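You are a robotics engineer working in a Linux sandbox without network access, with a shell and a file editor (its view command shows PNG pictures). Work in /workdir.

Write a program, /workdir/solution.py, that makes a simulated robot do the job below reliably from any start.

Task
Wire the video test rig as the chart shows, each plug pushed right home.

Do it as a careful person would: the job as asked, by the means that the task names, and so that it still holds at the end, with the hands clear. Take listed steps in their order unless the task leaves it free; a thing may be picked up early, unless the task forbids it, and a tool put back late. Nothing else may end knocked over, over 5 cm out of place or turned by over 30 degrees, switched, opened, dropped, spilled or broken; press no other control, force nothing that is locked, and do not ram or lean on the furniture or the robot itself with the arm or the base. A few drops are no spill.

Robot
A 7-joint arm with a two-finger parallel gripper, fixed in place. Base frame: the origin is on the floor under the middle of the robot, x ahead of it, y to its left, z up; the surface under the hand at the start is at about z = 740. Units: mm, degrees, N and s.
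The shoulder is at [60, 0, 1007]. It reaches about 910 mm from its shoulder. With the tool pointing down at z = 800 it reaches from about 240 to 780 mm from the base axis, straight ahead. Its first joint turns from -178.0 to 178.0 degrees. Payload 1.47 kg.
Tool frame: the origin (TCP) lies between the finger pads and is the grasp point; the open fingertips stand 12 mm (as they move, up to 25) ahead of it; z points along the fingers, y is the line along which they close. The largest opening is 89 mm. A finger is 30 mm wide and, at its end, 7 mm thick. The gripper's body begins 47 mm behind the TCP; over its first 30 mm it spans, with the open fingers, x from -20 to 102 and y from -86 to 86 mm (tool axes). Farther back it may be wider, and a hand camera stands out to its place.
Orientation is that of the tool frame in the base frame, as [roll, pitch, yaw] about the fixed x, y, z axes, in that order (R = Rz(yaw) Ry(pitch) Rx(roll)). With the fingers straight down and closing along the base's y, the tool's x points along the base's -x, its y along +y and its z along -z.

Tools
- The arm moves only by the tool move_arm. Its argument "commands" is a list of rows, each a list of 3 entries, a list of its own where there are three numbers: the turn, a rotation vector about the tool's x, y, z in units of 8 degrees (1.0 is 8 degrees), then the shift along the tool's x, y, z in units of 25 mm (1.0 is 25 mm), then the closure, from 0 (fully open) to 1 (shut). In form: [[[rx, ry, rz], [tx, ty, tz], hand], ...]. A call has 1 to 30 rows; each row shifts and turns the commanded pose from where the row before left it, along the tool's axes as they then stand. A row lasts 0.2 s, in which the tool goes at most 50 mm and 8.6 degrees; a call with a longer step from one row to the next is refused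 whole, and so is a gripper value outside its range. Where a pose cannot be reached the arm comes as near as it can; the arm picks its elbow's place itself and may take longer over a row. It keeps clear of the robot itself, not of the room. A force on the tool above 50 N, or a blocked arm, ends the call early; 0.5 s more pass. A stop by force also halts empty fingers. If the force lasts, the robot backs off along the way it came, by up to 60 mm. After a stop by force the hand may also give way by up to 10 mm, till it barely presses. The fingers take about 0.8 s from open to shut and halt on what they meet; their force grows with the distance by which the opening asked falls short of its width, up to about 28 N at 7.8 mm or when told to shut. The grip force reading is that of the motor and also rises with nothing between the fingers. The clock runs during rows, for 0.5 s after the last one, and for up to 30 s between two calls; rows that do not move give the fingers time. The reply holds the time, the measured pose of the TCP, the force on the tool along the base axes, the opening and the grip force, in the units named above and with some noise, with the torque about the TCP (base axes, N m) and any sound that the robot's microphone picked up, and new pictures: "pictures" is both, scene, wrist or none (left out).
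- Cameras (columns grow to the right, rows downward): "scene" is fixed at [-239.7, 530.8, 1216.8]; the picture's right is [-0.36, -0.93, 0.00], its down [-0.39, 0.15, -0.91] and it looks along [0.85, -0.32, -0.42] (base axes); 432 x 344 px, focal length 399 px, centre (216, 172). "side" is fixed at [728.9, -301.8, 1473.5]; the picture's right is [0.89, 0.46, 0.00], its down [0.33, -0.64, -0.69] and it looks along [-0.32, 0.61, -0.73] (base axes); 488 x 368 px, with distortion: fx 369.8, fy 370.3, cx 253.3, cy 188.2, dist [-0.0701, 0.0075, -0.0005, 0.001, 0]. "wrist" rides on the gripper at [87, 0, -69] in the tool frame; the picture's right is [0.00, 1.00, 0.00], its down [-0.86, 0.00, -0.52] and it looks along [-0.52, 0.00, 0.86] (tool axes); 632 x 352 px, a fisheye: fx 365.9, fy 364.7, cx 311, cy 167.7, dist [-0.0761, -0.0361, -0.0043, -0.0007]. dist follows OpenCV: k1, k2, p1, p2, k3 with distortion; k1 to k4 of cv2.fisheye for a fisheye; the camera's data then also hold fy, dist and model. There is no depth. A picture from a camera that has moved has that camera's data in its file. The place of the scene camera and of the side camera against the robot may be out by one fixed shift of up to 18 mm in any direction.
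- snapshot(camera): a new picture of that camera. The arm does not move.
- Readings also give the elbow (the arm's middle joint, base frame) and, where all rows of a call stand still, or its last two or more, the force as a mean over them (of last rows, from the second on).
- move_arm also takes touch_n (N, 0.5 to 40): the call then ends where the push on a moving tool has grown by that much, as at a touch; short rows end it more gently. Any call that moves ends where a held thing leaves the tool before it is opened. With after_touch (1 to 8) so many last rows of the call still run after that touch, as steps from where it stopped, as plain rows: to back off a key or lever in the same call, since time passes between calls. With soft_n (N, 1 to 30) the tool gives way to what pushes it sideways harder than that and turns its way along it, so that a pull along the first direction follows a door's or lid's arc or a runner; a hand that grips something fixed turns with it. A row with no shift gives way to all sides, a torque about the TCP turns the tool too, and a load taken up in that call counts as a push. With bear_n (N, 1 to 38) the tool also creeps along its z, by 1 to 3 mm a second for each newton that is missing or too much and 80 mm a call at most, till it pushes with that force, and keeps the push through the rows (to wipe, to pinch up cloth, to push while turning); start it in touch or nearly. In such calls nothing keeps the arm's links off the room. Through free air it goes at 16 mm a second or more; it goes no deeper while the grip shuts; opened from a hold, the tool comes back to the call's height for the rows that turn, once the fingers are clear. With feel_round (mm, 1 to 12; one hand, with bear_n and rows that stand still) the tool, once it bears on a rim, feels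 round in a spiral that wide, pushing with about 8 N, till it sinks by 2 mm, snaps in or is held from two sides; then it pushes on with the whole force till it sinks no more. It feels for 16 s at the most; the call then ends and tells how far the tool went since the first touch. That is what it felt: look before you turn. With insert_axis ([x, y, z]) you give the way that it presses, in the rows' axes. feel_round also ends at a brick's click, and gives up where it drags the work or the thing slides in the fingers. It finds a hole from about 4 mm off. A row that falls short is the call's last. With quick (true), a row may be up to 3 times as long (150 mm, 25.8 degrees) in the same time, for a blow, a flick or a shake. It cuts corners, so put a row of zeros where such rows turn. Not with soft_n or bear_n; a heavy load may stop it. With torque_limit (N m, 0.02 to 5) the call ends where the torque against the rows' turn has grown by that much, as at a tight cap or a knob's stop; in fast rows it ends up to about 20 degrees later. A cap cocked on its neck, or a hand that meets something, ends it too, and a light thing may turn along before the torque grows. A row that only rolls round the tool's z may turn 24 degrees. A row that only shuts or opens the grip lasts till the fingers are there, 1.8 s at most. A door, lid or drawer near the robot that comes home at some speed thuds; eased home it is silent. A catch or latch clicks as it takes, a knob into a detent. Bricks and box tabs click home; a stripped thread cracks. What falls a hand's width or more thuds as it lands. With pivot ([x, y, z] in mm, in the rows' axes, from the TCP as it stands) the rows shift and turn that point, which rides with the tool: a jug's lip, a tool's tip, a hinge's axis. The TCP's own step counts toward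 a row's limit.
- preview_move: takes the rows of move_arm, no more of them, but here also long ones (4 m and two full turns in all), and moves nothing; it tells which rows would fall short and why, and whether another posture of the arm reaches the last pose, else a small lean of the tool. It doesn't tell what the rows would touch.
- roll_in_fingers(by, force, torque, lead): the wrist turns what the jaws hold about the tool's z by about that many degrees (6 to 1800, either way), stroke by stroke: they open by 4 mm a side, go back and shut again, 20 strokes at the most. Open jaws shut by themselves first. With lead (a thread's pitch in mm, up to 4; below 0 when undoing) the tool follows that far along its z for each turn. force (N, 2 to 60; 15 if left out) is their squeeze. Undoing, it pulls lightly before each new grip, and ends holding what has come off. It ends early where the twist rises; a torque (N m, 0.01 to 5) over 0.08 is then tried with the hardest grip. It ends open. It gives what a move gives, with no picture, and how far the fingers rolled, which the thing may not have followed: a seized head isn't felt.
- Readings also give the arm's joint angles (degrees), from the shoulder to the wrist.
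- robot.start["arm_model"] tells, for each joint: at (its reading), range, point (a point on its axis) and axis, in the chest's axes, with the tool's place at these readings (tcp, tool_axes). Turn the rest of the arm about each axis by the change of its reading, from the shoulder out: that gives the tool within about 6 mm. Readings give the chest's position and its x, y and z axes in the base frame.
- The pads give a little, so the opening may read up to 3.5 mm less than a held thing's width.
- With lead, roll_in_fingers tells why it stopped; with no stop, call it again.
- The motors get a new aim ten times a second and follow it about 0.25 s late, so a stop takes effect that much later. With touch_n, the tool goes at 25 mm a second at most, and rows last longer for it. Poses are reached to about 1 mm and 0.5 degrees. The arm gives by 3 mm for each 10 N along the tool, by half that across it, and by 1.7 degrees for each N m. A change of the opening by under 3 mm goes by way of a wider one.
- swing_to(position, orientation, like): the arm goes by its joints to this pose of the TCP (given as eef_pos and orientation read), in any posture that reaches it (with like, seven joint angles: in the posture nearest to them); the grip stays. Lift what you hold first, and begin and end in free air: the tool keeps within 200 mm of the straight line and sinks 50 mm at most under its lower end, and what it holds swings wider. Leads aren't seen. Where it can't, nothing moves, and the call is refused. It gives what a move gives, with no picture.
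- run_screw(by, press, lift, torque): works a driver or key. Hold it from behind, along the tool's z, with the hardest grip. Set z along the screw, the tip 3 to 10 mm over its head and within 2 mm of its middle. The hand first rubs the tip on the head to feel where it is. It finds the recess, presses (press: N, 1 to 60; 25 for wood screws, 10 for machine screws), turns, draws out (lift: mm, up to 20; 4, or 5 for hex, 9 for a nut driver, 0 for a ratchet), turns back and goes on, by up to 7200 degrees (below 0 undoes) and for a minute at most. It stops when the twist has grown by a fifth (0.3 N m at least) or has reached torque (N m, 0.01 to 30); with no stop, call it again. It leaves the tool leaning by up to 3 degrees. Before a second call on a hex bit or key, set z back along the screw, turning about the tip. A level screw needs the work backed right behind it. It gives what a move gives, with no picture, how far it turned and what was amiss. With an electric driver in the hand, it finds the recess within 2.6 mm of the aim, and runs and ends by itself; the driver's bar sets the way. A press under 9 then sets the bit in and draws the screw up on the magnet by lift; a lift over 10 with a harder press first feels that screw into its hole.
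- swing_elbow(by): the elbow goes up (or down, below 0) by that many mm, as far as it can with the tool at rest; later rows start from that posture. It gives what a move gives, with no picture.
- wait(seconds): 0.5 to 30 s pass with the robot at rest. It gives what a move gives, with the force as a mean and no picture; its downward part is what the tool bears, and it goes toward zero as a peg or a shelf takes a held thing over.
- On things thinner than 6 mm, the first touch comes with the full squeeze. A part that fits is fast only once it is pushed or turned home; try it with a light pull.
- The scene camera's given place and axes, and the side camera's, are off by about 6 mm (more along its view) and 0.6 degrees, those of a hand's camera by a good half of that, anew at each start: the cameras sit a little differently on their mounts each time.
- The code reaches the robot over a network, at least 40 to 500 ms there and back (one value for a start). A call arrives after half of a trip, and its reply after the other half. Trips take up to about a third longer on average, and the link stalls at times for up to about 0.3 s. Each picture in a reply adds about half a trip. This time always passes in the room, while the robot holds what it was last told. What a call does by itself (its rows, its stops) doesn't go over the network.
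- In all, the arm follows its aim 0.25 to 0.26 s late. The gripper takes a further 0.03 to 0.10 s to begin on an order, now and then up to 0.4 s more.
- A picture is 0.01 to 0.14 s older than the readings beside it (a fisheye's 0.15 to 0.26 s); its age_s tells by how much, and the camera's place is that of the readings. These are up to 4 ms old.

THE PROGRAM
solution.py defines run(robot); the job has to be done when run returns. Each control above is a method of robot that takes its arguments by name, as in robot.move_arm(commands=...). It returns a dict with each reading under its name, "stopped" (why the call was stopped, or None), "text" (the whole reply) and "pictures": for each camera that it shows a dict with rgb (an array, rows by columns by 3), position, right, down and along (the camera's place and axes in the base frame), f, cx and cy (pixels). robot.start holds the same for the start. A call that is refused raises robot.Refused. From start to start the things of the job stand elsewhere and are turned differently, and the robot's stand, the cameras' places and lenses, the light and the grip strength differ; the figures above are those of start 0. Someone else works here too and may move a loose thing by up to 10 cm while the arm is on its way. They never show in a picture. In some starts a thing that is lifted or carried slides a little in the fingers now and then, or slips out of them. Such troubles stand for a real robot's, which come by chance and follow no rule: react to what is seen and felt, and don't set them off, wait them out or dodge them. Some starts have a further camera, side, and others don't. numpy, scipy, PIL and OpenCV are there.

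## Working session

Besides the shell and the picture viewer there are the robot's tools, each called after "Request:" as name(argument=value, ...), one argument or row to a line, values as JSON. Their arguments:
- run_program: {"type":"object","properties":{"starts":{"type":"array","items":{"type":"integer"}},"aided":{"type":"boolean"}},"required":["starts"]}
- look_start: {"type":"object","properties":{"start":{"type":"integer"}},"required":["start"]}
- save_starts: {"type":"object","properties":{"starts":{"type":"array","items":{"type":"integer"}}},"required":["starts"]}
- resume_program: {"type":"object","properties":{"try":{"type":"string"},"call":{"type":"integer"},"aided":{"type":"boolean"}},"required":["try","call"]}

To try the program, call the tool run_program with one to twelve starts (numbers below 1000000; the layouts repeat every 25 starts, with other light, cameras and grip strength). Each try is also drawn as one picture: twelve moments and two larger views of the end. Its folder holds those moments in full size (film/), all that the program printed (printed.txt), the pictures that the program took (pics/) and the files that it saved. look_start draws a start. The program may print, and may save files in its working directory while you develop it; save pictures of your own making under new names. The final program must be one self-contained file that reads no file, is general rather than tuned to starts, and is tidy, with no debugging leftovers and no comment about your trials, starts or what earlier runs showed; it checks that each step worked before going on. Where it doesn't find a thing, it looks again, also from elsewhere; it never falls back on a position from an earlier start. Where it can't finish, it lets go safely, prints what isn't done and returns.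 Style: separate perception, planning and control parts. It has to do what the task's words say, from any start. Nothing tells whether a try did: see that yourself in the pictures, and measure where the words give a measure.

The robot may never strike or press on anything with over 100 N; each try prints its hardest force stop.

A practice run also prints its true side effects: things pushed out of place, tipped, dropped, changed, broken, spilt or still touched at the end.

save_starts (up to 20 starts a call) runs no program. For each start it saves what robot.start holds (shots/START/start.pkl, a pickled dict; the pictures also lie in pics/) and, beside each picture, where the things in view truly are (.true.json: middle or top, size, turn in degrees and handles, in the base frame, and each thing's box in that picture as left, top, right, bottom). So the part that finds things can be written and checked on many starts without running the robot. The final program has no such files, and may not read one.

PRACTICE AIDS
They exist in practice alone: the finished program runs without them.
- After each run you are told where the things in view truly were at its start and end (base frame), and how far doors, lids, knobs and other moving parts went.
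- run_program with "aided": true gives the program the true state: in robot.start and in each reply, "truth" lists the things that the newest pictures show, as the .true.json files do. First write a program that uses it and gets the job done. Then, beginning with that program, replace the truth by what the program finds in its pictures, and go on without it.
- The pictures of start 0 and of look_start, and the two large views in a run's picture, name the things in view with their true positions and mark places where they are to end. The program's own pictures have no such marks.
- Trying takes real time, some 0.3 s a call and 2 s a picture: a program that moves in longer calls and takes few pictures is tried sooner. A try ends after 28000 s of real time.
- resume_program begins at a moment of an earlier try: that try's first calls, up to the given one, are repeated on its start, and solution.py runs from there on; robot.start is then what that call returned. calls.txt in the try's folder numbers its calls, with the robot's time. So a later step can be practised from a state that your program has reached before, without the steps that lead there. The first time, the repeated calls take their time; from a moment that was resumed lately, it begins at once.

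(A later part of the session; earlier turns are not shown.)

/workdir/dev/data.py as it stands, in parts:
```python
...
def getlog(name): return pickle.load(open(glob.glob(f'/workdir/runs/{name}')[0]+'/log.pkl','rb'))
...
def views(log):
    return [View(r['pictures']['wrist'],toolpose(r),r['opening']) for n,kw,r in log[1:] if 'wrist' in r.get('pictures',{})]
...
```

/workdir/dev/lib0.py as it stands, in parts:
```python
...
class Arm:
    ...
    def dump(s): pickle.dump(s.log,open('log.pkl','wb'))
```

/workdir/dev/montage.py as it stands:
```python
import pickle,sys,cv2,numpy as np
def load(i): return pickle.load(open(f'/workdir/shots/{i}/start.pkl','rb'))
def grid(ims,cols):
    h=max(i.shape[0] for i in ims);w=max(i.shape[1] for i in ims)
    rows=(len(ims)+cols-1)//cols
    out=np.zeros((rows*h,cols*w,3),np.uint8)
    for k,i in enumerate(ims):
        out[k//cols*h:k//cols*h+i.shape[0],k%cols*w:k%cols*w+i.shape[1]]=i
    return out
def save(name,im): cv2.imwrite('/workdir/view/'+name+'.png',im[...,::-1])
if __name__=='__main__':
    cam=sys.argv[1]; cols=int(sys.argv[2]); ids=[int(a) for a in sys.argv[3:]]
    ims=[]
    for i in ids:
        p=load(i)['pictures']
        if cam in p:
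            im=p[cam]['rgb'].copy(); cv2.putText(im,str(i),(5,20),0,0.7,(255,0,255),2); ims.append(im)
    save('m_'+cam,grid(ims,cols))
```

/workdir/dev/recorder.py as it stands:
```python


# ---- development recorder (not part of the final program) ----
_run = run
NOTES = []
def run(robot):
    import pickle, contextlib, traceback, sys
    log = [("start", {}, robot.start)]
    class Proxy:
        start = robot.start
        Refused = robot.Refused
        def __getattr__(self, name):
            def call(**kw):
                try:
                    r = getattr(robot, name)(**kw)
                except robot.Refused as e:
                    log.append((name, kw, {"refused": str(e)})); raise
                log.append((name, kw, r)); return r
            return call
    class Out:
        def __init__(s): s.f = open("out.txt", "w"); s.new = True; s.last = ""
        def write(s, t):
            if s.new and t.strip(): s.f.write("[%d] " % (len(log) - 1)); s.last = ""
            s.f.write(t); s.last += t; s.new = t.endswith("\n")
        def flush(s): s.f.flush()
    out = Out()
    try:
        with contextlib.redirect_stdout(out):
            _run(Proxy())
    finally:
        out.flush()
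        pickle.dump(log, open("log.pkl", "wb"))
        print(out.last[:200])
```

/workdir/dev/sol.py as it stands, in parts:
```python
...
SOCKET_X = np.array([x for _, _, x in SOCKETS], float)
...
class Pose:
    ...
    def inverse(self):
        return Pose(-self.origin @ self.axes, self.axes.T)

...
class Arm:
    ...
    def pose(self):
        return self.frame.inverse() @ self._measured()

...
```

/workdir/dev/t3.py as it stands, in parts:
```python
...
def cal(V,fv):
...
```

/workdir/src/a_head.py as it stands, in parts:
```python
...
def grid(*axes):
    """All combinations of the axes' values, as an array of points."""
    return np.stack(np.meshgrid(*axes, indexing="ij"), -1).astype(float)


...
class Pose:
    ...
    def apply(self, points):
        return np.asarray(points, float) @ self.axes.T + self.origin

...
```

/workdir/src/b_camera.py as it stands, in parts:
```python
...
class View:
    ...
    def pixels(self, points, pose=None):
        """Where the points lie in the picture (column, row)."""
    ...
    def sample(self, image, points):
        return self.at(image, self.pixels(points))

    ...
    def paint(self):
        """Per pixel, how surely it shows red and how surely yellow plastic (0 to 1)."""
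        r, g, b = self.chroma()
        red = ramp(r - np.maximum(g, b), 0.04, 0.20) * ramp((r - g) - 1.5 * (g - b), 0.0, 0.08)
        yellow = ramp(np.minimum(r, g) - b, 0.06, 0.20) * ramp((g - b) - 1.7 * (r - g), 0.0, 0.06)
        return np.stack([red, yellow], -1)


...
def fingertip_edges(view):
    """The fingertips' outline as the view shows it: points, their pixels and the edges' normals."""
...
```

```bash
cd /workdir && ls . src dev runs && cat build.sh && cat src/a_head.py src/b_camera.py
```

```text
.:
__pycache__
build.sh
dev
pics
runs
shots
solution.py
src
start0
view

dev:
__pycache__
cam.py
data.py
lib0.py
montage.py
pics.py
recorder.py
sol.py
t1.py
t2.py
t3.py
t4.py
t5.py
task_gather.py

runs:
003_start0
004_start0
005_start0
005_start100
005_start125
005_start25
005_start50
005_start75
006_start1
006_start10
006_start12
006_start13
006_start17
006_start21
006_start23
006_start7

src:
a_head.py
b_camera.py
f_control.py
#!/bin/bash
# usage: build.sh final | dev | <task file>
cd /workdir
case "$1" in
 final) cat src/*.py > solution.py;;
 dev) cat src/*.py dev/recorder.py > solution.py;;
 lib) ;;
 *) cat src/*.py "$1" dev/recorder.py > solution.py;;
esac
cat src/*.py > dev/sol.py
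python3 -m py_compile solution.py dev/sol.py
"""Wire the video test rig as its chart shows.

The hand camera finds the rig, is calibrated on the sockets and the fingertips,
reads the chart and traces the leads.  The plugs then go in one at a time, in an
order that keeps the cables off the plugs that are still loose, and the bench is
surveyed again after every move.  Units: mm, degrees, N.
"""
import itertools
from dataclasses import dataclass, field

import cv2
import numpy as np
from scipy import ndimage
from scipy.optimize import least_squares
from scipy.spatial import cKDTree
from scipy.spatial.transform import Rotation

# =============================================================================
# The hardware
# =============================================================================

RED, YELLOW = 0, 1
COLOUR_NAMES = ("red", "yellow")

BENCH_Z = 740.0
SHOULDER = np.array([60.0, 0.0, 1007.0])

# The rig's sockets from left to right: name, colour, place along the front.
SOCKETS = (
    ("CAMERA VIDEO", YELLOW, 0), ("CAMERA DC IN", RED, 40),
    ("CONTROLLER CAM", YELLOW, 110), ("CONTROLLER DC IN", RED, 150), ("CONTROLLER VTX", YELLOW, 190),
    ("POWER 5 V", RED, 260), ("POWER 12 V", RED, 300), ("POWER 9 V", RED, 340),
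    ("TRANSMITTER VIDEO", YELLOW, 410), ("TRANSMITTER DC IN", RED, 450),
)
SOCKET_NAMES = [name for name, _, _ in SOCKETS]
SOCKET_COLOURS = np.array([colour for _, colour, _ in SOCKETS])
SOCKET_X = np.array([x for _, _, x in SOCKETS], float)
SOCKET_HEIGHT = 42.0
RING_RADIUS = 7.5
MODULE_HEIGHT = 72.0
GREEN_MODULE = np.array([150.0, 30.0, 45.0])
BLUE_MODULE = np.array([430.0, 30.0, 45.0])

PLUG_LENGTH, PLUG_WIDTH = 28.0, 13.0
PIN_LENGTH = (10.0, 14.0)
BOOT_LENGTH = 10.0
CABLE_RADIUS = 2.0

FULL_OPENING = 89.0
FINGER_HALF_WIDTH, FINGER_THICKNESS = 15.0, 7.0
CAMERA_IN_TOOL = np.array([87.0, 0.0, -69.0])
CAMERA_SQUINT = 31.0


def fingertip_reach(opening):
    """How far the fingertips stand ahead of the TCP; the fingers swing on links."""
    return float(np.interp(opening, [0, 14, 22, 31, 45, 67, 89], [25.3, 25.3, 25.1, 24.6, 23.1, 19.0, 12.0]))


# =============================================================================
# Geometry
# =============================================================================

UP = np.array([0.0, 0.0, 1.0])


def direction(azimuth, pitch=0.0):
    """Unit vector(s) with this azimuth, raised by pitch."""
    a, p = np.broadcast_arrays(np.radians(azimuth), np.radians(pitch))
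    return np.stack([np.cos(a) * np.cos(p), np.sin(a) * np.cos(p), np.sin(p)], -1)


def azimuth_of(vector):
    return np.degrees(np.arctan2(vector[..., 1], vector[..., 0]))


def wrap(angle):
    return (angle + 180.0) % 360.0 - 180.0


def turn(rotvec):
    return Rotation.from_rotvec(rotvec, degrees=True).as_matrix()


def grid(*axes):
    """All combinations of the axes' values, as an array of points."""
    return np.stack(np.meshgrid(*axes, indexing="ij"), -1).astype(float)


@dataclass
class Pose:
    """A rigid frame: its origin, and its axes as columns."""
    origin: np.ndarray
    axes: np.ndarray

    def apply(self, points):
        return np.asarray(points, float) @ self.axes.T + self.origin

    def local(self, points):
        return (np.asarray(points, float) - self.origin) @ self.axes

    def __matmul__(self, other):
        return Pose(self.apply(other.origin), self.axes @ other.axes)

    def inverse(self):
        return Pose(-self.origin @ self.axes, self.axes.T)

    def shifted(self, shift):
        return Pose(self.origin + shift, self.axes)


def nudge(six):
    """The pose given by a shift and a rotation vector."""
    return Pose(np.array(six[:3], float), turn(six[3:]))


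def level_pose(x, y, z, yaw):
    return nudge([x, y, z, 0.0, 0.0, yaw])


def tool_axes(azimuth, tilt):
    """Fingers down and leaning towards azimuth by tilt, with the camera on that side."""
    x, z = direction(azimuth, tilt), direction(azimuth, tilt - 90.0)
    return np.column_stack([x, np.cross(z, x), z])


def viewpoint(eye, azimuth, tilt):
    """The tool pose that puts the hand camera at eye."""
    axes = tool_axes(azimuth, tilt)
    return Pose(np.asarray(eye, float) - axes @ CAMERA_IN_TOOL, axes)


# The rig's frame: the origin is on the bench under the first socket, x runs along the
# row of sockets, y into them and z up.  Once the rig is found, all work is done in it.
INWARD = 90.0
SOCKET_PLACES = np.column_stack([SOCKET_X, np.zeros(len(SOCKETS)), np.full(len(SOCKETS), SOCKET_HEIGHT)])


# =============================================================================
# Perception: pictures
# =============================================================================

def ramp(value, low, high):
    return np.clip((value - low) / (high - low), 0.0, 1.0)


class View:
    """A picture with its camera; for the hand camera also the tool's pose and the opening."""

    def __init__(self, picture, tool=None, opening=None):
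        self.rgb = picture["rgb"].astype(np.float32)
        axes = np.column_stack([picture["right"], picture["down"], picture["along"]])
        self.pose = Pose(np.array(picture["position"], float), Rotation.from_matrix(axes).as_matrix())
        self.focal = np.array([picture["f"], picture.get("fy", picture["f"])])
        self.centre = np.array([picture["cx"], picture["cy"]])
        self.fisheye = picture.get("model") == "fisheye"
        self.distortion = np.array(picture.get("dist", np.zeros(5)), float)
        self.tool, self.opening = tool, opening
        self.clear = np.ones(self.rgb.shape[:2], np.float32)

    def pixels(self, points, pose=None):
        """Where the points lie in the picture (column, row)."""
        x, y, z = np.moveaxis((pose or self.pose).local(points), -1, 0)
        k = self.distortion
        if self.fisheye:
            radius = np.hypot(x, y) + 1e-9
            angle = np.arctan2(radius, z)
            a2 = np.minimum(angle * angle, 1.3)
            scale = angle * (1 + a2 * (k[0] + a2 * (k[1] + a2 * (k[2] + a2 * k[3])))) / radius
            x, y = x * scale, y * scale
        else:
            x, y = x / np.maximum(z, 1.0), y / np.maximum(z, 1.0)
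            r2 = np.minimum(x * x + y * y, 2.0)
            scale = 1 + r2 * (k[0] + r2 * (k[1] + r2 * k[4]))
            x, y = x * scale, y * scale
        return np.stack([x, y], -1) * self.focal + self.centre

    @staticmethod
    def at(image, pixels):
        """The image's values at these pixels; zero outside it."""
        flat = pixels.reshape(-1, 2).astype(np.float32)
        padded = np.pad(flat, ((0, -len(flat) % 1024), (0, 0))).reshape(-1, 1024, 2)
        values = cv2.remap(image, padded, None, cv2.INTER_LINEAR)
        return values.reshape(-1, *image.shape[2:])[:len(flat)].reshape(pixels.shape[:-1] + image.shape[2:])

    def sample(self, image, points):
        return self.at(image, self.pixels(points))

    def chroma(self):
        """The shares of red, green and blue in each pixel."""
        return np.moveaxis(self.rgb / (self.rgb.sum(-1, keepdims=True) + 25.0), -1, 0)

    def paint(self):
        """Per pixel, how surely it shows red and how surely yellow plastic (0 to 1)."""
        r, g, b = self.chroma()
        red = ramp(r - np.maximum(g, b), 0.04, 0.20) * ramp((r - g) - 1.5 * (g - b), 0.0, 0.08)
        yellow = ramp(np.minimum(r, g) - b, 0.06, 0.20) * ramp((g - b) - 1.7 * (r - g), 0.0, 0.06)
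        return np.stack([red, yellow], -1)


# =============================================================================
# Perception: the rig and the hand camera's seat
# =============================================================================

def likely_bearing(views):
    """The azimuth, from the shoulder, in which the bench shows the most red and yellow."""
    bearings = np.arange(-120.0, 120.0, 0.4)
    places = np.arange(350.0, 800.0, 4.0)[:, None] * direction(bearings)[:, None] + [*SHOULDER[:2], BENCH_Z + 5]
    paint = sum(view.sample(view.paint(), places).sum((1, 2)) for view in views)
    return float(bearings[ndimage.gaussian_filter1d(paint, 50, mode="constant").argmax()])


def socket_contrast(view):
    """Per pixel, how much redder and how much yellower than grey it is."""
    r, g, b = np.moveaxis(view.rgb, -1, 0)
    return np.stack([r - g, (r + g) / 2 - b], -1) / np.percentile(view.rgb.mean(-1), 75)


def find_socket_row(view):
    """The rig's pose from a picture of its row of sockets, or None."""
    contrast = cv2.GaussianBlur(socket_contrast(view), (0, 0), 1.2)
    cell = 2.0
    steps = np.arange(-450, 451, cell)
    plane = grid(steps + view.pose.origin[0], steps + view.pose.origin[1], [BENCH_Z + SOCKET_HEIGHT])[:, :, 0]
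    yellow = view.sample(contrast[..., YELLOW] - contrast[..., RED], plane)
    spots = cv2.GaussianBlur(yellow, (0, 0), 2.0) - cv2.GaussianBlur(yellow, (0, 0), 6.0)
    peaks = (spots == ndimage.maximum_filter(spots, 11)) & (spots > 0.1) & (yellow > 0.05)
    peaks = plane[peaks][np.argsort(-spots[peaks])[:30]]
    own = np.eye(2)[SOCKET_COLOURS]

    def rings_shown(rig):
        on, left, right = ((view.sample(contrast, rig.apply(SOCKET_PLACES + [dx, 0, 0])) * own).sum(-1)
                           for dx in (0, -17, 17))
        return ramp(on - np.maximum(left, right), 0.03, 0.25).sum() + 0.1 * on.sum()

    guesses = []
    for first, last in itertools.combinations(np.flatnonzero(SOCKET_COLOURS == YELLOW), 2):
        span = SOCKET_X[last] - SOCKET_X[first]
        for a, b in itertools.permutations(peaks, 2):
            if span > 150 and abs(np.linalg.norm(b - a) - span) < 4 + 0.04 * span:
                guesses.append(level_pose(*(a + b) / 2, azimuth_of(b - a))
                               @ level_pose(*-SOCKET_PLACES[[first, last]].mean(0), 0.0))
    facing = [rig for rig in guesses if rig.local(view.pose.origin)[1] < -30]
    best = max(facing, key=rings_shown, default=None)
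    return best if best is not None and rings_shown(best) > 6.0 else None


def socket_rings(view, rig):
    """The pixels of the middles of the socket rings that the view shows, by socket."""
    cell = 0.25
    steps = np.arange(-18, 18.1, cell)
    patch = grid(steps, [0], steps)[:, 0]
    radius = np.linalg.norm(patch, axis=-1)[26:-26, 26:-26]
    template = ramp(RING_RADIUS - radius, -0.8, 0.8) * (0.3 + 0.7 * ramp(radius, 1.5, 3.5))
    contrast = socket_contrast(view)
    found = {}
    for socket, place in enumerate(SOCKET_PLACES):
        pixels = view.pixels(rig.apply(place + patch))
        if view.at(view.clear, pixels[26:-26, 26:-26]).min() < 0.99:
            continue
        face = view.at(contrast, pixels)[..., SOCKET_COLOURS[socket]]
        match = cv2.matchTemplate(face, template.astype(np.float32), cv2.TM_CCOEFF_NORMED)
        i, j = np.unravel_index(match.argmax(), match.shape)
        if match[i, j] > 0.7 and 0 < min(i, j) and max(i, j) < len(match) - 1:
            found[socket] = pixels[i + 26, j + 26]
    return found


def fingertip_outline(opening):
    """Points on the fingertips' outline and the outward direction at each, in the tool's frame."""
    tip, outer = fingertip_reach(opening), opening / 2 + FINGER_THICKNESS
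    points, normals = [], []
    for side in (-1, 1):
        for inset in (1.2, 2.0, 2.8, 3.6):
            points.append([FINGER_HALF_WIDTH, side * (outer - inset), tip])
            normals.append([0.8, 0, 0.6])
        for back in (2, 5, 8, 11):
            points.append([FINGER_HALF_WIDTH, side * outer, tip - back])
            normals.append([0, side, 0])
    return np.array(points), np.array(normals, float)


def fingertip_edges(view):
    """The fingertips' outline as the view shows it: points, their pixels and the edges' normals."""
    points, normals = fingertip_outline(view.opening)
    along = np.where(normals[:, 1:2] == 0, [0, 1, 0], [0, 0, 1])
    pixels, outside, onward = (view.pixels(view.tool.apply(points + d)) for d in (0, normals, along))
    across = (onward - pixels)[:, ::-1] * [1, -1]
    across *= (np.sign((across * (outside - pixels)).sum(1)) / np.linalg.norm(across, axis=1))[:, None]
    light = view.rgb.mean(-1)
    soft = np.log(cv2.GaussianBlur(light, (0, 0), 1.0) + 10)
    shifts = grid(np.arange(-30, 31), np.arange(-30, 31)).reshape(-1, 1, 2)
    for finger in (points[:, 1] < 0, points[:, 1] > 0):
        trial = pixels[finger] + shifts
        step = view.at(soft, trial + 2 * across[finger]) - view.at(soft, trial - 2 * across[finger])
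        pixels[finger] += shifts[(step.mean(1) + step.min(1)).argmax(), 0]
    offsets = np.arange(-4, 4.1, 0.25)
    profiles = view.at(light, pixels[:, None] + offsets[:, None] * across[:, None])
    dark, bright = profiles[:, :3].mean(1), profiles[:, -3:].mean(1)
    inside = (profiles < ((dark + bright) / 2)[:, None]).mean(1)
    pixels += ((inside - 0.5) * 0.25 * len(offsets))[:, None] * across
    good = bright > 1.4 * dark + 5
    return view.tool.apply(points[good]), pixels[good], across[good]


def calibrate(rig, sightings, finger_views):
    """Fit the rig's pose and the hand camera's true seat to socket rings and fingertip edges.

    Gives the rig's pose, the correction of the camera's reported pose and the typical misfit in pixels.
    """
    edges = [(view, *fingertip_edges(view)) for view in finger_views]

    def ring_errors(x):
        fitted, seat, wobble = rig @ level_pose(*x[:4]), nudge(x[4:10]), x[10:].reshape(-1, 3)
        return np.concatenate([
            (view.pixels(fitted.apply(SOCKET_PLACES[list(rings)]), view.pose.shifted(shift) @ seat)
             - np.array(list(rings.values()))).ravel()
            for (view, rings), shift in zip(sightings, wobble)])

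    def errors(x):
        seat = nudge(x[4:10])
        fingers = [((view.pixels(points, view.pose @ seat) - pixels) * across).sum(1) / 1.5
                   for view, points, pixels, across in edges]
        return np.concatenate([ring_errors(x) / 0.4, *fingers, x[4:7] / 5.0, x[7:10] / 0.5, x[10:] / 0.3])

    x = least_squares(errors, np.zeros(10 + 3 * len(sightings)), loss="soft_l1", f_scale=2.0).x
    return rig @ level_pose(*x[:4]), nudge(x[4:10]), float(np.median(np.abs(ring_errors(x))))
```

```bash
cd /workdir && cat src/f_control.py dev/recorder.py dev/data.py dev/t3.py dev/t5.py dev/pics.py dev/task_gather.py
```

```text
# =============================================================================
# Control
# =============================================================================

class Trouble(Exception):
    """A step did not go as it should."""


class Arm:
    """Moves the tool through poses given in a working frame, and takes pictures in that frame."""

    MAX_ROWS = 30
    TURN_UNIT, SHIFT_UNIT = 8.0, 25.0

    def __init__(self, robot):
        self.robot = robot
        self.frame = nudge(np.zeros(6))
        self.camera_seat = nudge(np.zeros(6))
        self.reply = robot.start
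        self.aim = self._measured()
        self.closure = float(np.clip(1 - self.opening / FULL_OPENING, 0, 1))

    def _measured(self):
        axes = Rotation.from_euler("xyz", self.reply["orientation"], degrees=True).as_matrix()
        return Pose(np.array(self.reply["eef_pos"], float), axes)

    @property
    def pose(self):
        return self.frame.inverse() @ self._measured()

    @property
    def opening(self):
        return self.reply["opening"]

    @property
    def force(self):
        return np.array(self.reply.get("mean force", self.reply["wrist_force"])) @ self.frame.axes

    def _rest(self, count):
        return [[[0, 0, 0], [0, 0, 0], self.closure]] * count

    def _rows(self, poses, step):
        """Rows that lead from the commanded pose through the poses in straight lines."""
        rows, here = [], self.aim
        for pose in poses:
            leg = here.inverse() @ self.frame @ pose
            spin = Rotation.from_matrix(leg.axes).as_rotvec(degrees=True)
            count = int(np.ceil(max(np.linalg.norm(leg.origin) / step, np.linalg.norm(spin) / self.TURN_UNIT, 1)))
            for k in range(count):
                shift = leg.origin @ turn(spin * k / count) / count
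                rows.append([(spin / count / self.TURN_UNIT).tolist(), (shift / self.SHIFT_UNIT).tolist(),
                             self.closure])
            here = self.frame @ pose
        return rows

    def _send(self, rows, **options):
        """One call of move_arm; tells whether all its rows ran as asked."""
        self.reply = self.robot.move_arm(commands=rows, **options)
        done = not self.reply["stopped"] and "out of reach" not in self.reply["text"]
        if not done:
            self.aim = self._measured()
        return done

    def move(self, *poses, step=40.0, rest=0, picture=False, **options):
        """Go through the poses; tells whether the tool got there."""
        rows = self._rows(poses, step) + self._rest(max(rest, int(picture)))
        while len(rows) > self.MAX_ROWS:
            if not self._send(rows[:self.MAX_ROWS - 5], **options):
                return False
            rows = rows[self.MAX_ROWS - 5:]
        if not self._send(rows, pictures="wrist" if picture else "none", **options):
            return False
        self.aim = self.frame @ poses[-1]
        return True

    def swing(self, pose):
        """Go to a pose high over the bench by the joints, ending with the elbow up."""
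        target = self.frame @ pose
        bearing = float(azimuth_of(target.origin - SHOULDER))
        roll = float(wrap(bearing - azimuth_of(target.axes[:, 0])))
        orientation = Rotation.from_matrix(target.axes).as_euler("xyz", degrees=True)
        try:
            self.reply = self.robot.swing_to(position=target.origin.tolist(), orientation=orientation.tolist(),
                                             like=[bearing, 0, 0, 110, 0, 55, roll])
        except self.robot.Refused:
            return False
        self.aim = self._measured()
        return not self.reply["stopped"]

    def set_opening(self, opening, picture=False):
        self.closure = float(np.clip(1 - opening / FULL_OPENING, 0, 1))
        self._send(self._rest(1), pictures="wrist" if picture else "none")

    def view(self):
        """The hand camera's picture from where the tool stands."""
        if "wrist" not in self.reply["pictures"]:
            self._send(self._rest(1), pictures="wrist")
        view = View(self.reply["pictures"]["wrist"], self.pose, self.opening)
        view.pose = self.frame.inverse() @ view.pose @ self.camera_seat
        return view

    def look(self, pose):
        """A picture from this pose in free air, or from as near to it as the arm gets."""
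        if not self.move(pose, picture=True) and not self.reply["stopped"]:
            self.swing(pose)
        return self.view()

    def room_views(self):
        """New pictures of the fixed cameras, in the base frame."""
        names = [name for name in self.robot.start["pictures"] if name != "wrist"]
        return [View(self.robot.snapshot(camera=name)["pictures"][name]) for name in names]




# ---- development recorder (not part of the final program) ----
_run = run
NOTES = []
def run(robot):
    import pickle, contextlib, traceback, sys
    log = [("start", {}, robot.start)]
    class Proxy:
        start = robot.start
        Refused = robot.Refused
        def __getattr__(self, name):
            def call(**kw):
                try:
                    r = getattr(robot, name)(**kw)
                except robot.Refused as e:
                    log.append((name, kw, {"refused": str(e)})); raise
                log.append((name, kw, r)); return r
            return call
    class Out:
        def __init__(s): s.f = open("out.txt", "w"); s.new = True; s.last = ""
        def write(s, t):
            if s.new and t.strip(): s.f.write("[%d] " % (len(log) - 1)); s.last = ""
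            s.f.write(t); s.last += t; s.new = t.endswith("\n")
        def flush(s): s.f.flush()
    out = Out()
    try:
        with contextlib.redirect_stdout(out):
            _run(Proxy())
    finally:
        out.flush()
        pickle.dump(log, open("log.pkl", "wb"))
        print(out.last[:200])
import sys,json,time,pickle,glob; sys.path.insert(0,'/workdir/dev')
from montage import save, grid as mgrid
from sol import *
import sol
np.set_printoptions(suppress=True,precision=2,linewidth=200)
def getlog(name): return pickle.load(open(glob.glob(f'/workdir/runs/{name}')[0]+'/log.pkl','rb'))
def toolpose(r): return Pose(np.array(r['eef_pos'],float),Rotation.from_euler('xyz',r['orientation'],degrees=True).as_matrix())
def views(log):
    return [View(r['pictures']['wrist'],toolpose(r),r['opening']) for n,kw,r in log[1:] if 'wrist' in r.get('pictures',{})]
G=[1,7,10,12,13,17,21,23]
from data import *
def oldviews(name):
    return [(View(r['pictures']['wrist'],toolpose(r),r['opening']),r) for t,r in getlog(name)[1:] if 'wrist' in r.get('pictures',{}) and 'eef_pos' in r]
def cal(V,fv):
    rig=find_socket_row(V[0]); seat=nudge(np.zeros(6))
    for it in range(4):
        S=[]
        for v in V:
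            p=v.pose; v.pose=p@seat; ok=rig.local(p.origin); r=socket_rings(v,rig) if -ok[1]/(ok[2]-40)>.3 else {}; v.pose=p
            if r: S.append((v,r))
        rig,seat,e=calibrate(rig,S,fv)
    print(rig.origin+[0,0,SOCKET_HEIGHT],azimuth_of(rig.axes[:,1]).round(2),seat.origin,Rotation.from_matrix(seat.axes).as_rotvec(degrees=True),round(e,2),[len(r) for v,r in S])
    return rig,seat
if __name__=='__main__':
    V=[v for v,r in oldviews('003_start0')]
    rig,seat=cal(V,[])
    W=oldviews('004_start0'); ims=[]
    for v,r in W[-2:]:
        print([t for t in r['truth'] if 'plug' in t['name'] and t['centre'][2]>760])
        v.pose=v.pose@seat; im=cv2.resize(v.rgb.astype(np.uint8),None,fx=4,fy=4,interpolation=cv2.INTER_CUBIC)
        for p in v.pixels(rig.apply(np.r_[SOCKET_PLACES,[SOCKET_PLACES[6]-[0,38,0]]])): cv2.circle(im,tuple((p*4+1.5).astype(int)),3,(0,255,0),-1)
        ims.append(im[100:800,800:1700])
    save('z',mgrid(ims,2))
    for s in G:
        V=views(getlog(f'006_start{s}')); print(s,end=' '); rig,seat=cal(V,[])
        for v in V[2:4]+V[10:11]:
            p,px,ac=fingertip_edges(v); d=((v.pixels(p,v.pose@seat)-px)*ac).sum(1)
            print('     ',v.opening,d.reshape(4,4).mean(1).round(1) if len(d)==16 else len(d),end='')
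        print()
from t3 import *
V=[v for v,r in oldviews('003_start0')]
W=[v for v,r in oldviews('004_start0')]
rig0=level_pose(394,505.5,736,-45)
def perview(v,rig0):
    rig=rig0
    for it in range(3):
        rings=socket_rings(v,rig)
        if len(rings)<3: return
        f=lambda x:(v.pixels(rig0.apply(SOCKET_PLACES[list(rings)]+x))-np.array(list(rings.values()))).ravel()
        s=least_squares(f,np.zeros(3)); rig=rig0@level_pose(*s.x,0)
    print('  cam',rig0.local(v.pose.origin).round(0),'n',len(rings),'shift',s.x.round(1),'rms',np.sqrt(np.mean(s.fun**2)).round(2))
print('003'); [perview(v,rig0) for v in V]
print('004'); [perview(W[k],rig0) for k in (10,14,20,21)]
print('005'); [perview(v,rig0) for v,r in oldviews('005_start0')[:14]]
for s in (1,23):
    print(s); V=views(getlog(f'006_start{s}')); rig,seat=cal(V,[])
    for v in V: v.pose=v.pose@seat
    [perview(v,rig) for v in V]
import sys,cv2,glob
from montage import *
run=glob.glob('/workdir/runs/'+sys.argv[1]+'*')[0]; cols=int(sys.argv[2]); sc=float(sys.argv[3])
ims=[]
for n in sys.argv[4:]:
    for f in sorted(glob.glob(f'{run}/pics/{n}*.png')):
        im=cv2.imread(f)[...,::-1].copy(); im=cv2.resize(im,None,fx=sc,fy=sc,interpolation=cv2.INTER_CUBIC if sc>1 else cv2.INTER_AREA)
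        cv2.putText(im,f.split('/')[-1][:4],(5,20),0,0.6,(255,0,255),2); ims.append(im)
save('z',grid(ims,cols))
def run(robot):
    arm = Arm(robot)
    bearing = likely_bearing([View(p) for n, p in robot.start["pictures"].items() if n != "wrist"])
    print(bearing)
    for radius in (440, 380, 500):
        arm.swing(viewpoint([*SHOULDER[:2], BENCH_Z + 420] + radius * direction(bearing), bearing, 40))
        rig = find_socket_row(arm.view())
        print(radius, rig is not None)
        if rig is not None: break
    arm.look(rig @ viewpoint([225, -130, 330], 90, 38))
    arm.look(rig @ viewpoint([225, -60, 230], 90, 12))
    arm.set_opening(20, True)
    arm.look(rig @ viewpoint([0, -130, 230], 170, 10))
    arm.look(rig @ viewpoint([200, -130, 230], 170, 10))
    arm.look(rig @ viewpoint([250, -130, 230], 10, 10))
    arm.look(rig @ viewpoint([450, -130, 230], 10, 10))
    arm.look(rig @ viewpoint([300, 0, 450], 90, 50))
    arm.look(rig @ viewpoint([150, 0, 450], 90, 50))
    arm.set_opening(89)
    for x in (0, 225, 450):
        arm.look(rig @ viewpoint([x, -50, 310], 90, 18))
    for x in (470, 310, 140, -20):
        arm.look(rig @ viewpoint([x, -170, 330], 90, 24))
    arm.set_opening(14)
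    p = rig @ Pose(np.array([-110., -38, 45]), tool_axes(90, 10))
    arm.move(p.shifted(UP*100), p)
    arm.move(p.shifted(UP*-30), step=1.5, touch_n=3)
    print(arm.pose.origin)
    arm.move(p.shifted(UP*100))
```

```bash
cd /workdir && python3 - <<'E'
import re
p='src/b_camera.py'; s=open(p).read()
s=s.replace("found[socket] = pixels[i + 26, j + 26]","found[socket] = pixels[i + len(template) // 2, j + len(template) // 2]")
open(p,'w').write(s)
E
./build.sh lib && cd dev && time python3 t3.py
```

```text
[394.91 501.61 779.25] 45.01 [ 1.66  0.3  -2.52] [ 0.13  0.1  -0.11] 0.1 [10, 8, 10, 7, 2, 1, 2, 3, 2, 2]
[{'name': 'red power plug', 'centre': [596.0, 278.0, 781.0], 'size': [13.0, 13.0, 48.0], 'yaw': -45.0, 'tilt': 87, 'foot_top_z': [773.0, 789.0]}]
[{'name': 'red power plug', 'centre': [596.0, 278.0, 781.0], 'size': [13.0, 13.0, 48.0], 'yaw': -45.0, 'tilt': 87, 'foot_top_z': [773.0, 789.0]}]
1 [393.64 570.69 779.87] 45.07 [2.73 3.58 2.2 ] [ 0.13 -0.05 -0.57] 0.09 [10, 10, 2, 2, 4, 5, 5, 5, 2, 3]
      88.6 [ 5.9  1.4  6.1 -2.2]      19.8 [ 5.4  2.1  5.5 -1.5]      88.7 [ 5.6  0.4  5.7 -1.7]
7 [429.27 465.81 779.72] 45.07 [4.19 4.27 1.09] [-0.19  0.07  0.24] 0.07 [9, 10, 4, 5, 5, 5, 2, 3]
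      89.0 [ 2.  -2.7  2.7 -0.6]      19.5 [  2.3  -1.7  41.  -16. ]      88.7 [ 2.3 -3.1  2.1 -0.8]
10 [395.11 429.96 779.15] 44.97 [ 2.83  2.26 -2.68] [-0.11  0.46  0.19] 0.11 [10, 10, 2, 6, 5, 5, 5, 2, 3]
      88.7 [ 3.2  1.6  4.  -2.5]      19.8 [ 3.8  2.5  3.8 -1.9]      88.6 [ 3.8  2.1  4.1 -2.9]
12 [360.29 536.32 779.42] 44.98 [-0.49  1.42 -4.65] [-0.2   0.06 -0.11] 0.09 [10, 10, 2, 2, 6, 5, 5, 5, 2, 3]
      88.7 [ 0.  -1.   0.4 -4.9]      20.3 [ -0.1   1.4  36.3 -19.1]      88.8 [-0.3 -1.1  0.  -5. ]
13 [429.94 464.81 779.13] 44.99 [-4.21  2.56  1.25] [ 0.17 -0.42 -0.31] 0.08 [10, 10, 2, 2, 5, 5, 5, 6, 2, 3]
      88.8 [ 4.3  2.2  4.  -1. ]      20.4 [ 4.8  2.1  4.9 -1.3]      88.8 [ 4.3  2.9  4.  -1.6]
17 [395.11 500.46 778.26] 44.84 [ 1.33 -0.56  1.04] [-0.44  0.19  0.22] 0.09 [10, 10, 2, 1, 5, 5, 5, 5, 2, 3]
      89.0 [ 2.2  2.3  3.1 -1.5]      19.9 [ 2.9  2.2  3.2 -2.3]      88.2 [ 3.1  1.   4.  -1.1]
21 [464.86 429.86 780.19] 44.91 [-1.72  1.18  5.1 ] [-0.28 -0.21  0.24] 0.08 [10, 10, 4, 5, 5, 5, 2, 3]
      89.1 [ 3.9 -1.5  4.6 -0.2]      19.5 [ 4.2 -0.9  4.7  0.2]      88.9 [ 5.8 -0.1  6.3  0.2]
23 [501.61 466.27 780.74] 44.93 [ 2.28 -3.13  4.27] [0.06 0.05 0.19] 0.12 [10, 10, 1, 1, 5, 5, 4, 6, 2, 3]
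      88.6 [ 2.  -2.2  2.4 -5.8]      20.6 [ 1.6  1.3  1.7 -2.8]      88.7 [ 3.  -1.2  3.8 -5.1]
real	0m15.840s
user	0m20.006s
sys	0m0.247s
```

View /workdir/view/z.png

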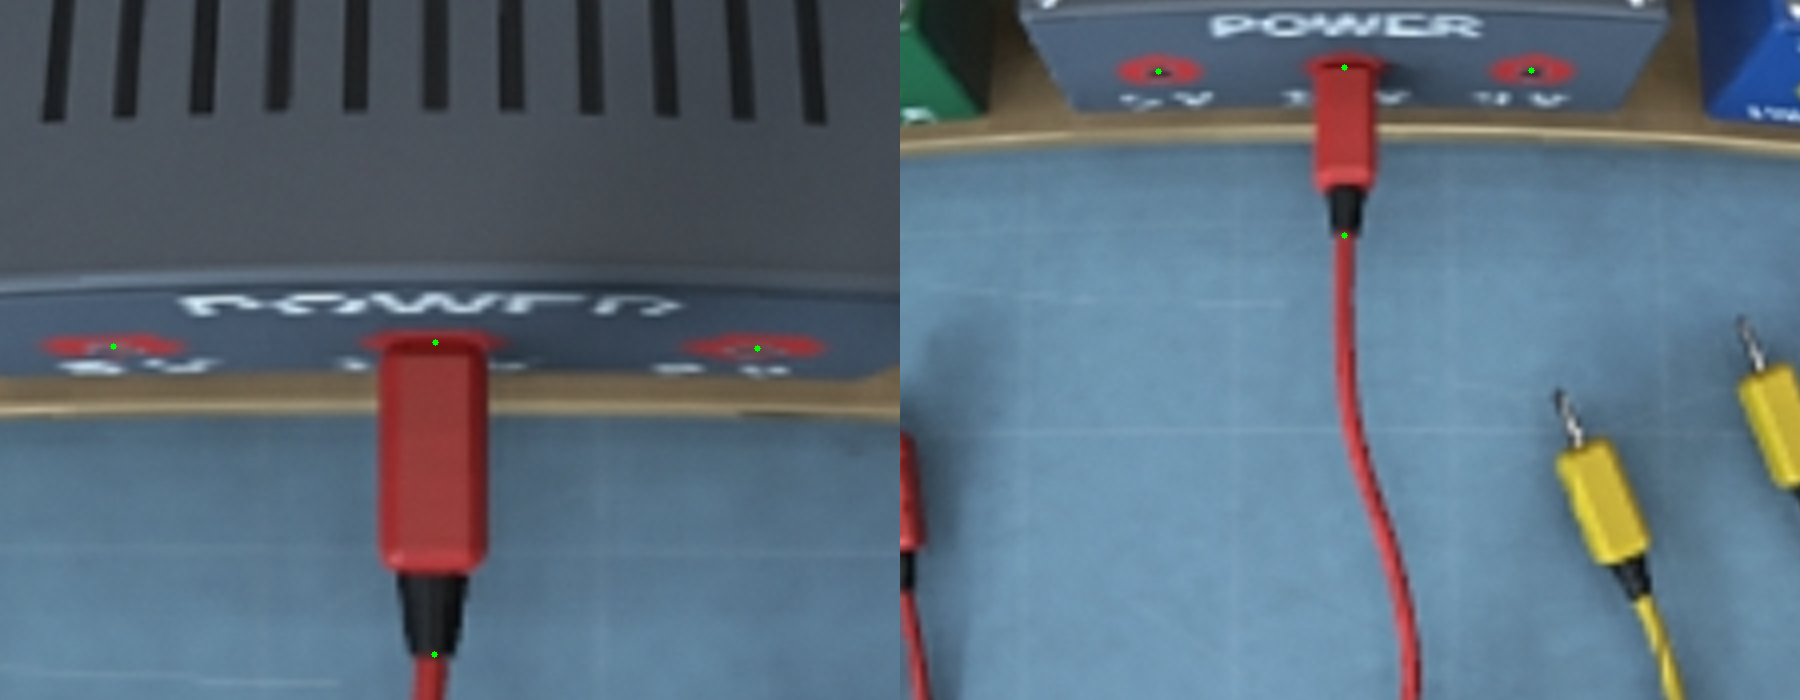

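```bash
cd /workdir && python3 - <<'E'
p='src/a_head.py'; s=open(p).read()
s=s.replace("SOCKET_HEIGHT = 42.0","SOCKET_HEIGHT = 40.0").replace("GREEN_MODULE = np.array([150.0, 30.0, 45.0])\nBLUE_MODULE = np.array([430.0, 30.0, 45.0])\n","")
open(p,'w').write(s)
E
./build.sh lib && cd dev && cat > t6.py <<'E'
from t3 import *
ims=[]; C={}
for s in G:
    V=views(getlog(f'006_start{s}')); rig,seat=cal(V,[]); C[s]=(rig,seat)
    v=V[1]; v.pose=v.pose@seat
    P=grid(np.arange(-50,500,.4),[0],np.arange(85,0,-.4))[:,0].transpose(1,0,2)
    ims.append(v.sample(v.rgb,rig.apply(P)).astype(np.uint8))
pickle.dump(C,open('cal.pkl','wb'))
save('z',mgrid(ims[:8:2],1))
ims=[]
for s in (1,10,13,23):
    V=views(getlog(f'006_start{s}')); ims.append(V[8].rgb.astype(np.uint8))
save('y',mgrid(ims,2))
E
python3 t6.py >/dev/null
```

```text
(no output)
```

View /workdir/view/z.png

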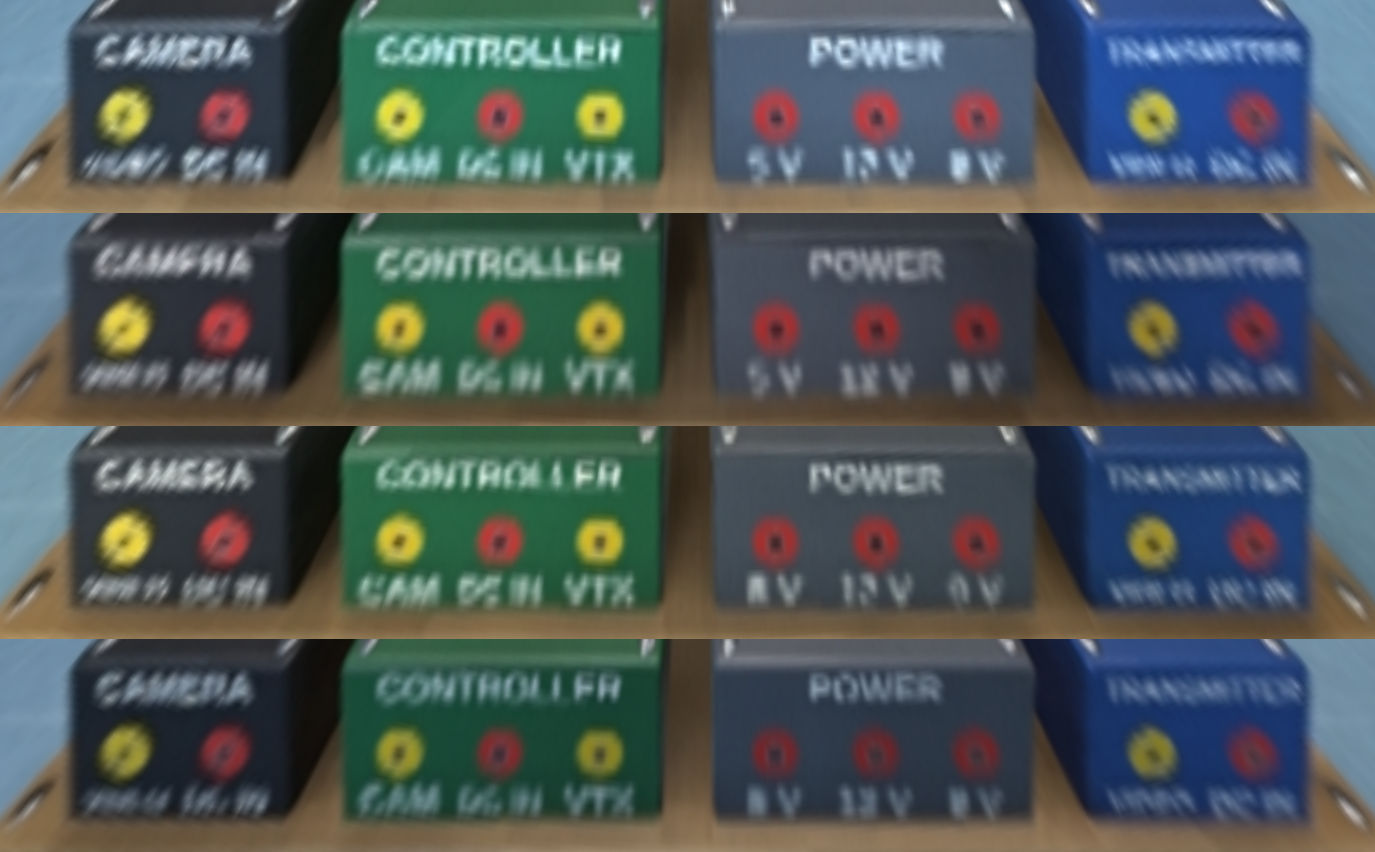

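View /workdir/view/y.png

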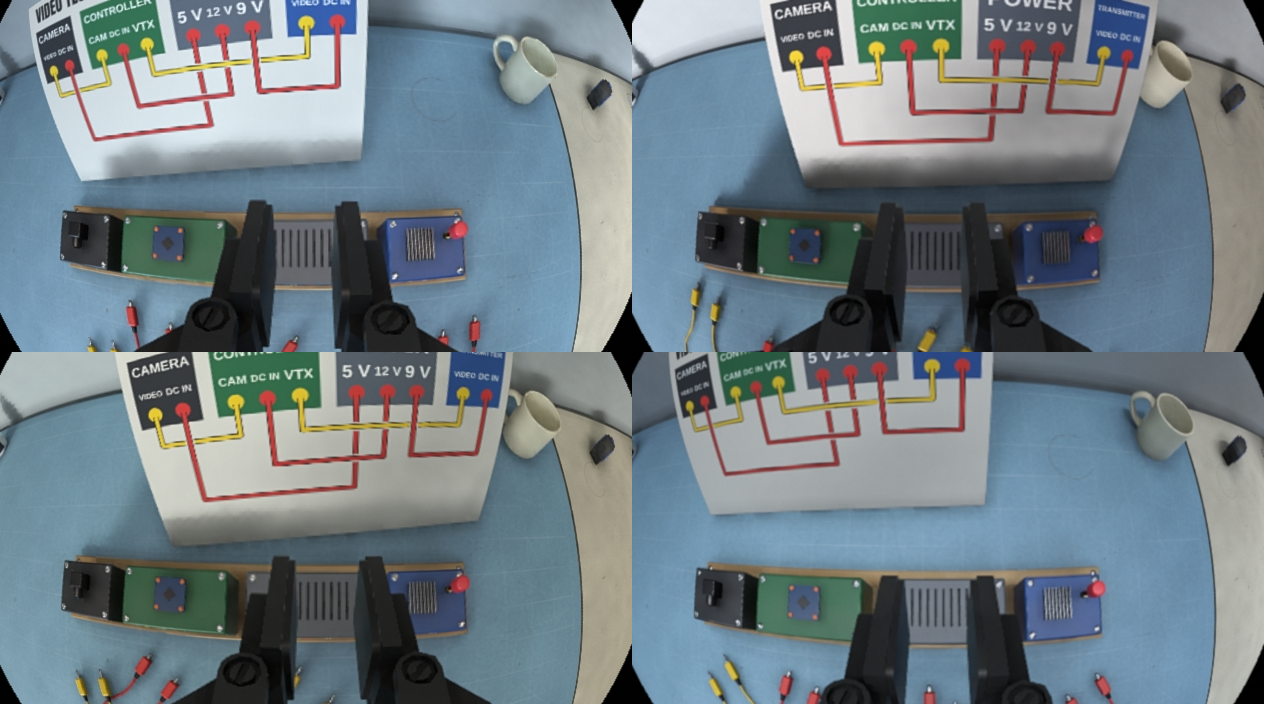

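```bash
cd /workdir/dev && cat > t7.py <<'E'
from data import *
C=pickle.load(open('cal.pkl','rb'))
for s in (10,13,1):
    V=views(getlog(f'006_start{s}')); rig,seat=C[s]
    D=[]
    for v in V[8:10]:
        v.pose=rig.inverse()@v.pose@seat
        p=v.paint().max(-1); m=cv2.morphologyEx((p>.5).astype(np.uint8),cv2.MORPH_OPEN,cv2.getStructuringElement(cv2.MORPH_ELLIPSE,(7,7))); m[150:]=0
        n,l,st,c=cv2.connectedComponentsWithStats(m); c=c[1:]; D.append(c[np.argsort(c[:,0])])
    if len(D[0])!=10 or len(D[1])!=10: print(s,len(D[0]),len(D[1])); continue
    X=np.array([least_squares(lambda x:np.r_[V[8].pixels(x)-a,V[9].pixels(x)-b],[200,250,150]).x for a,b in zip(*D)])
    print(s,X[[0,-1]],np.linalg.norm(X-X[0],axis=1), np.linalg.norm(X-X[0],axis=1)[1:]/SOCKET_X[1:])
# fingertip model fit
for s in G:
    V=views(getlog(f'006_start{s}')); rig,seat=C[s]
    print(s,rig.origin)
v=V[10]; v.pose=v.pose@seat
im=cv2.resize(v.rgb.astype(np.uint8),None,fx=2,fy=2,interpolation=cv2.INTER_CUBIC)
p,px,ac=fingertip_edges(v)
for q in v.pixels(p): cv2.circle(im,tuple((q*2+.5).astype(int)),1,(0,255,0),-1)
save('z',im)
E
python3 t7.py
```

```text
10 11 8
13 11 10
1 10 11
1 [393.69 570.69 739.81]
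7 [429.29 465.85 739.64]
10 [395.   429.85 739.37]
12 [360.32 536.35 739.26]
13 [429.95 464.83 739.06]
17 [395.11 500.47 738.28]
21 [464.85 429.84 740.32]
23 [501.63 466.22 740.82]
```

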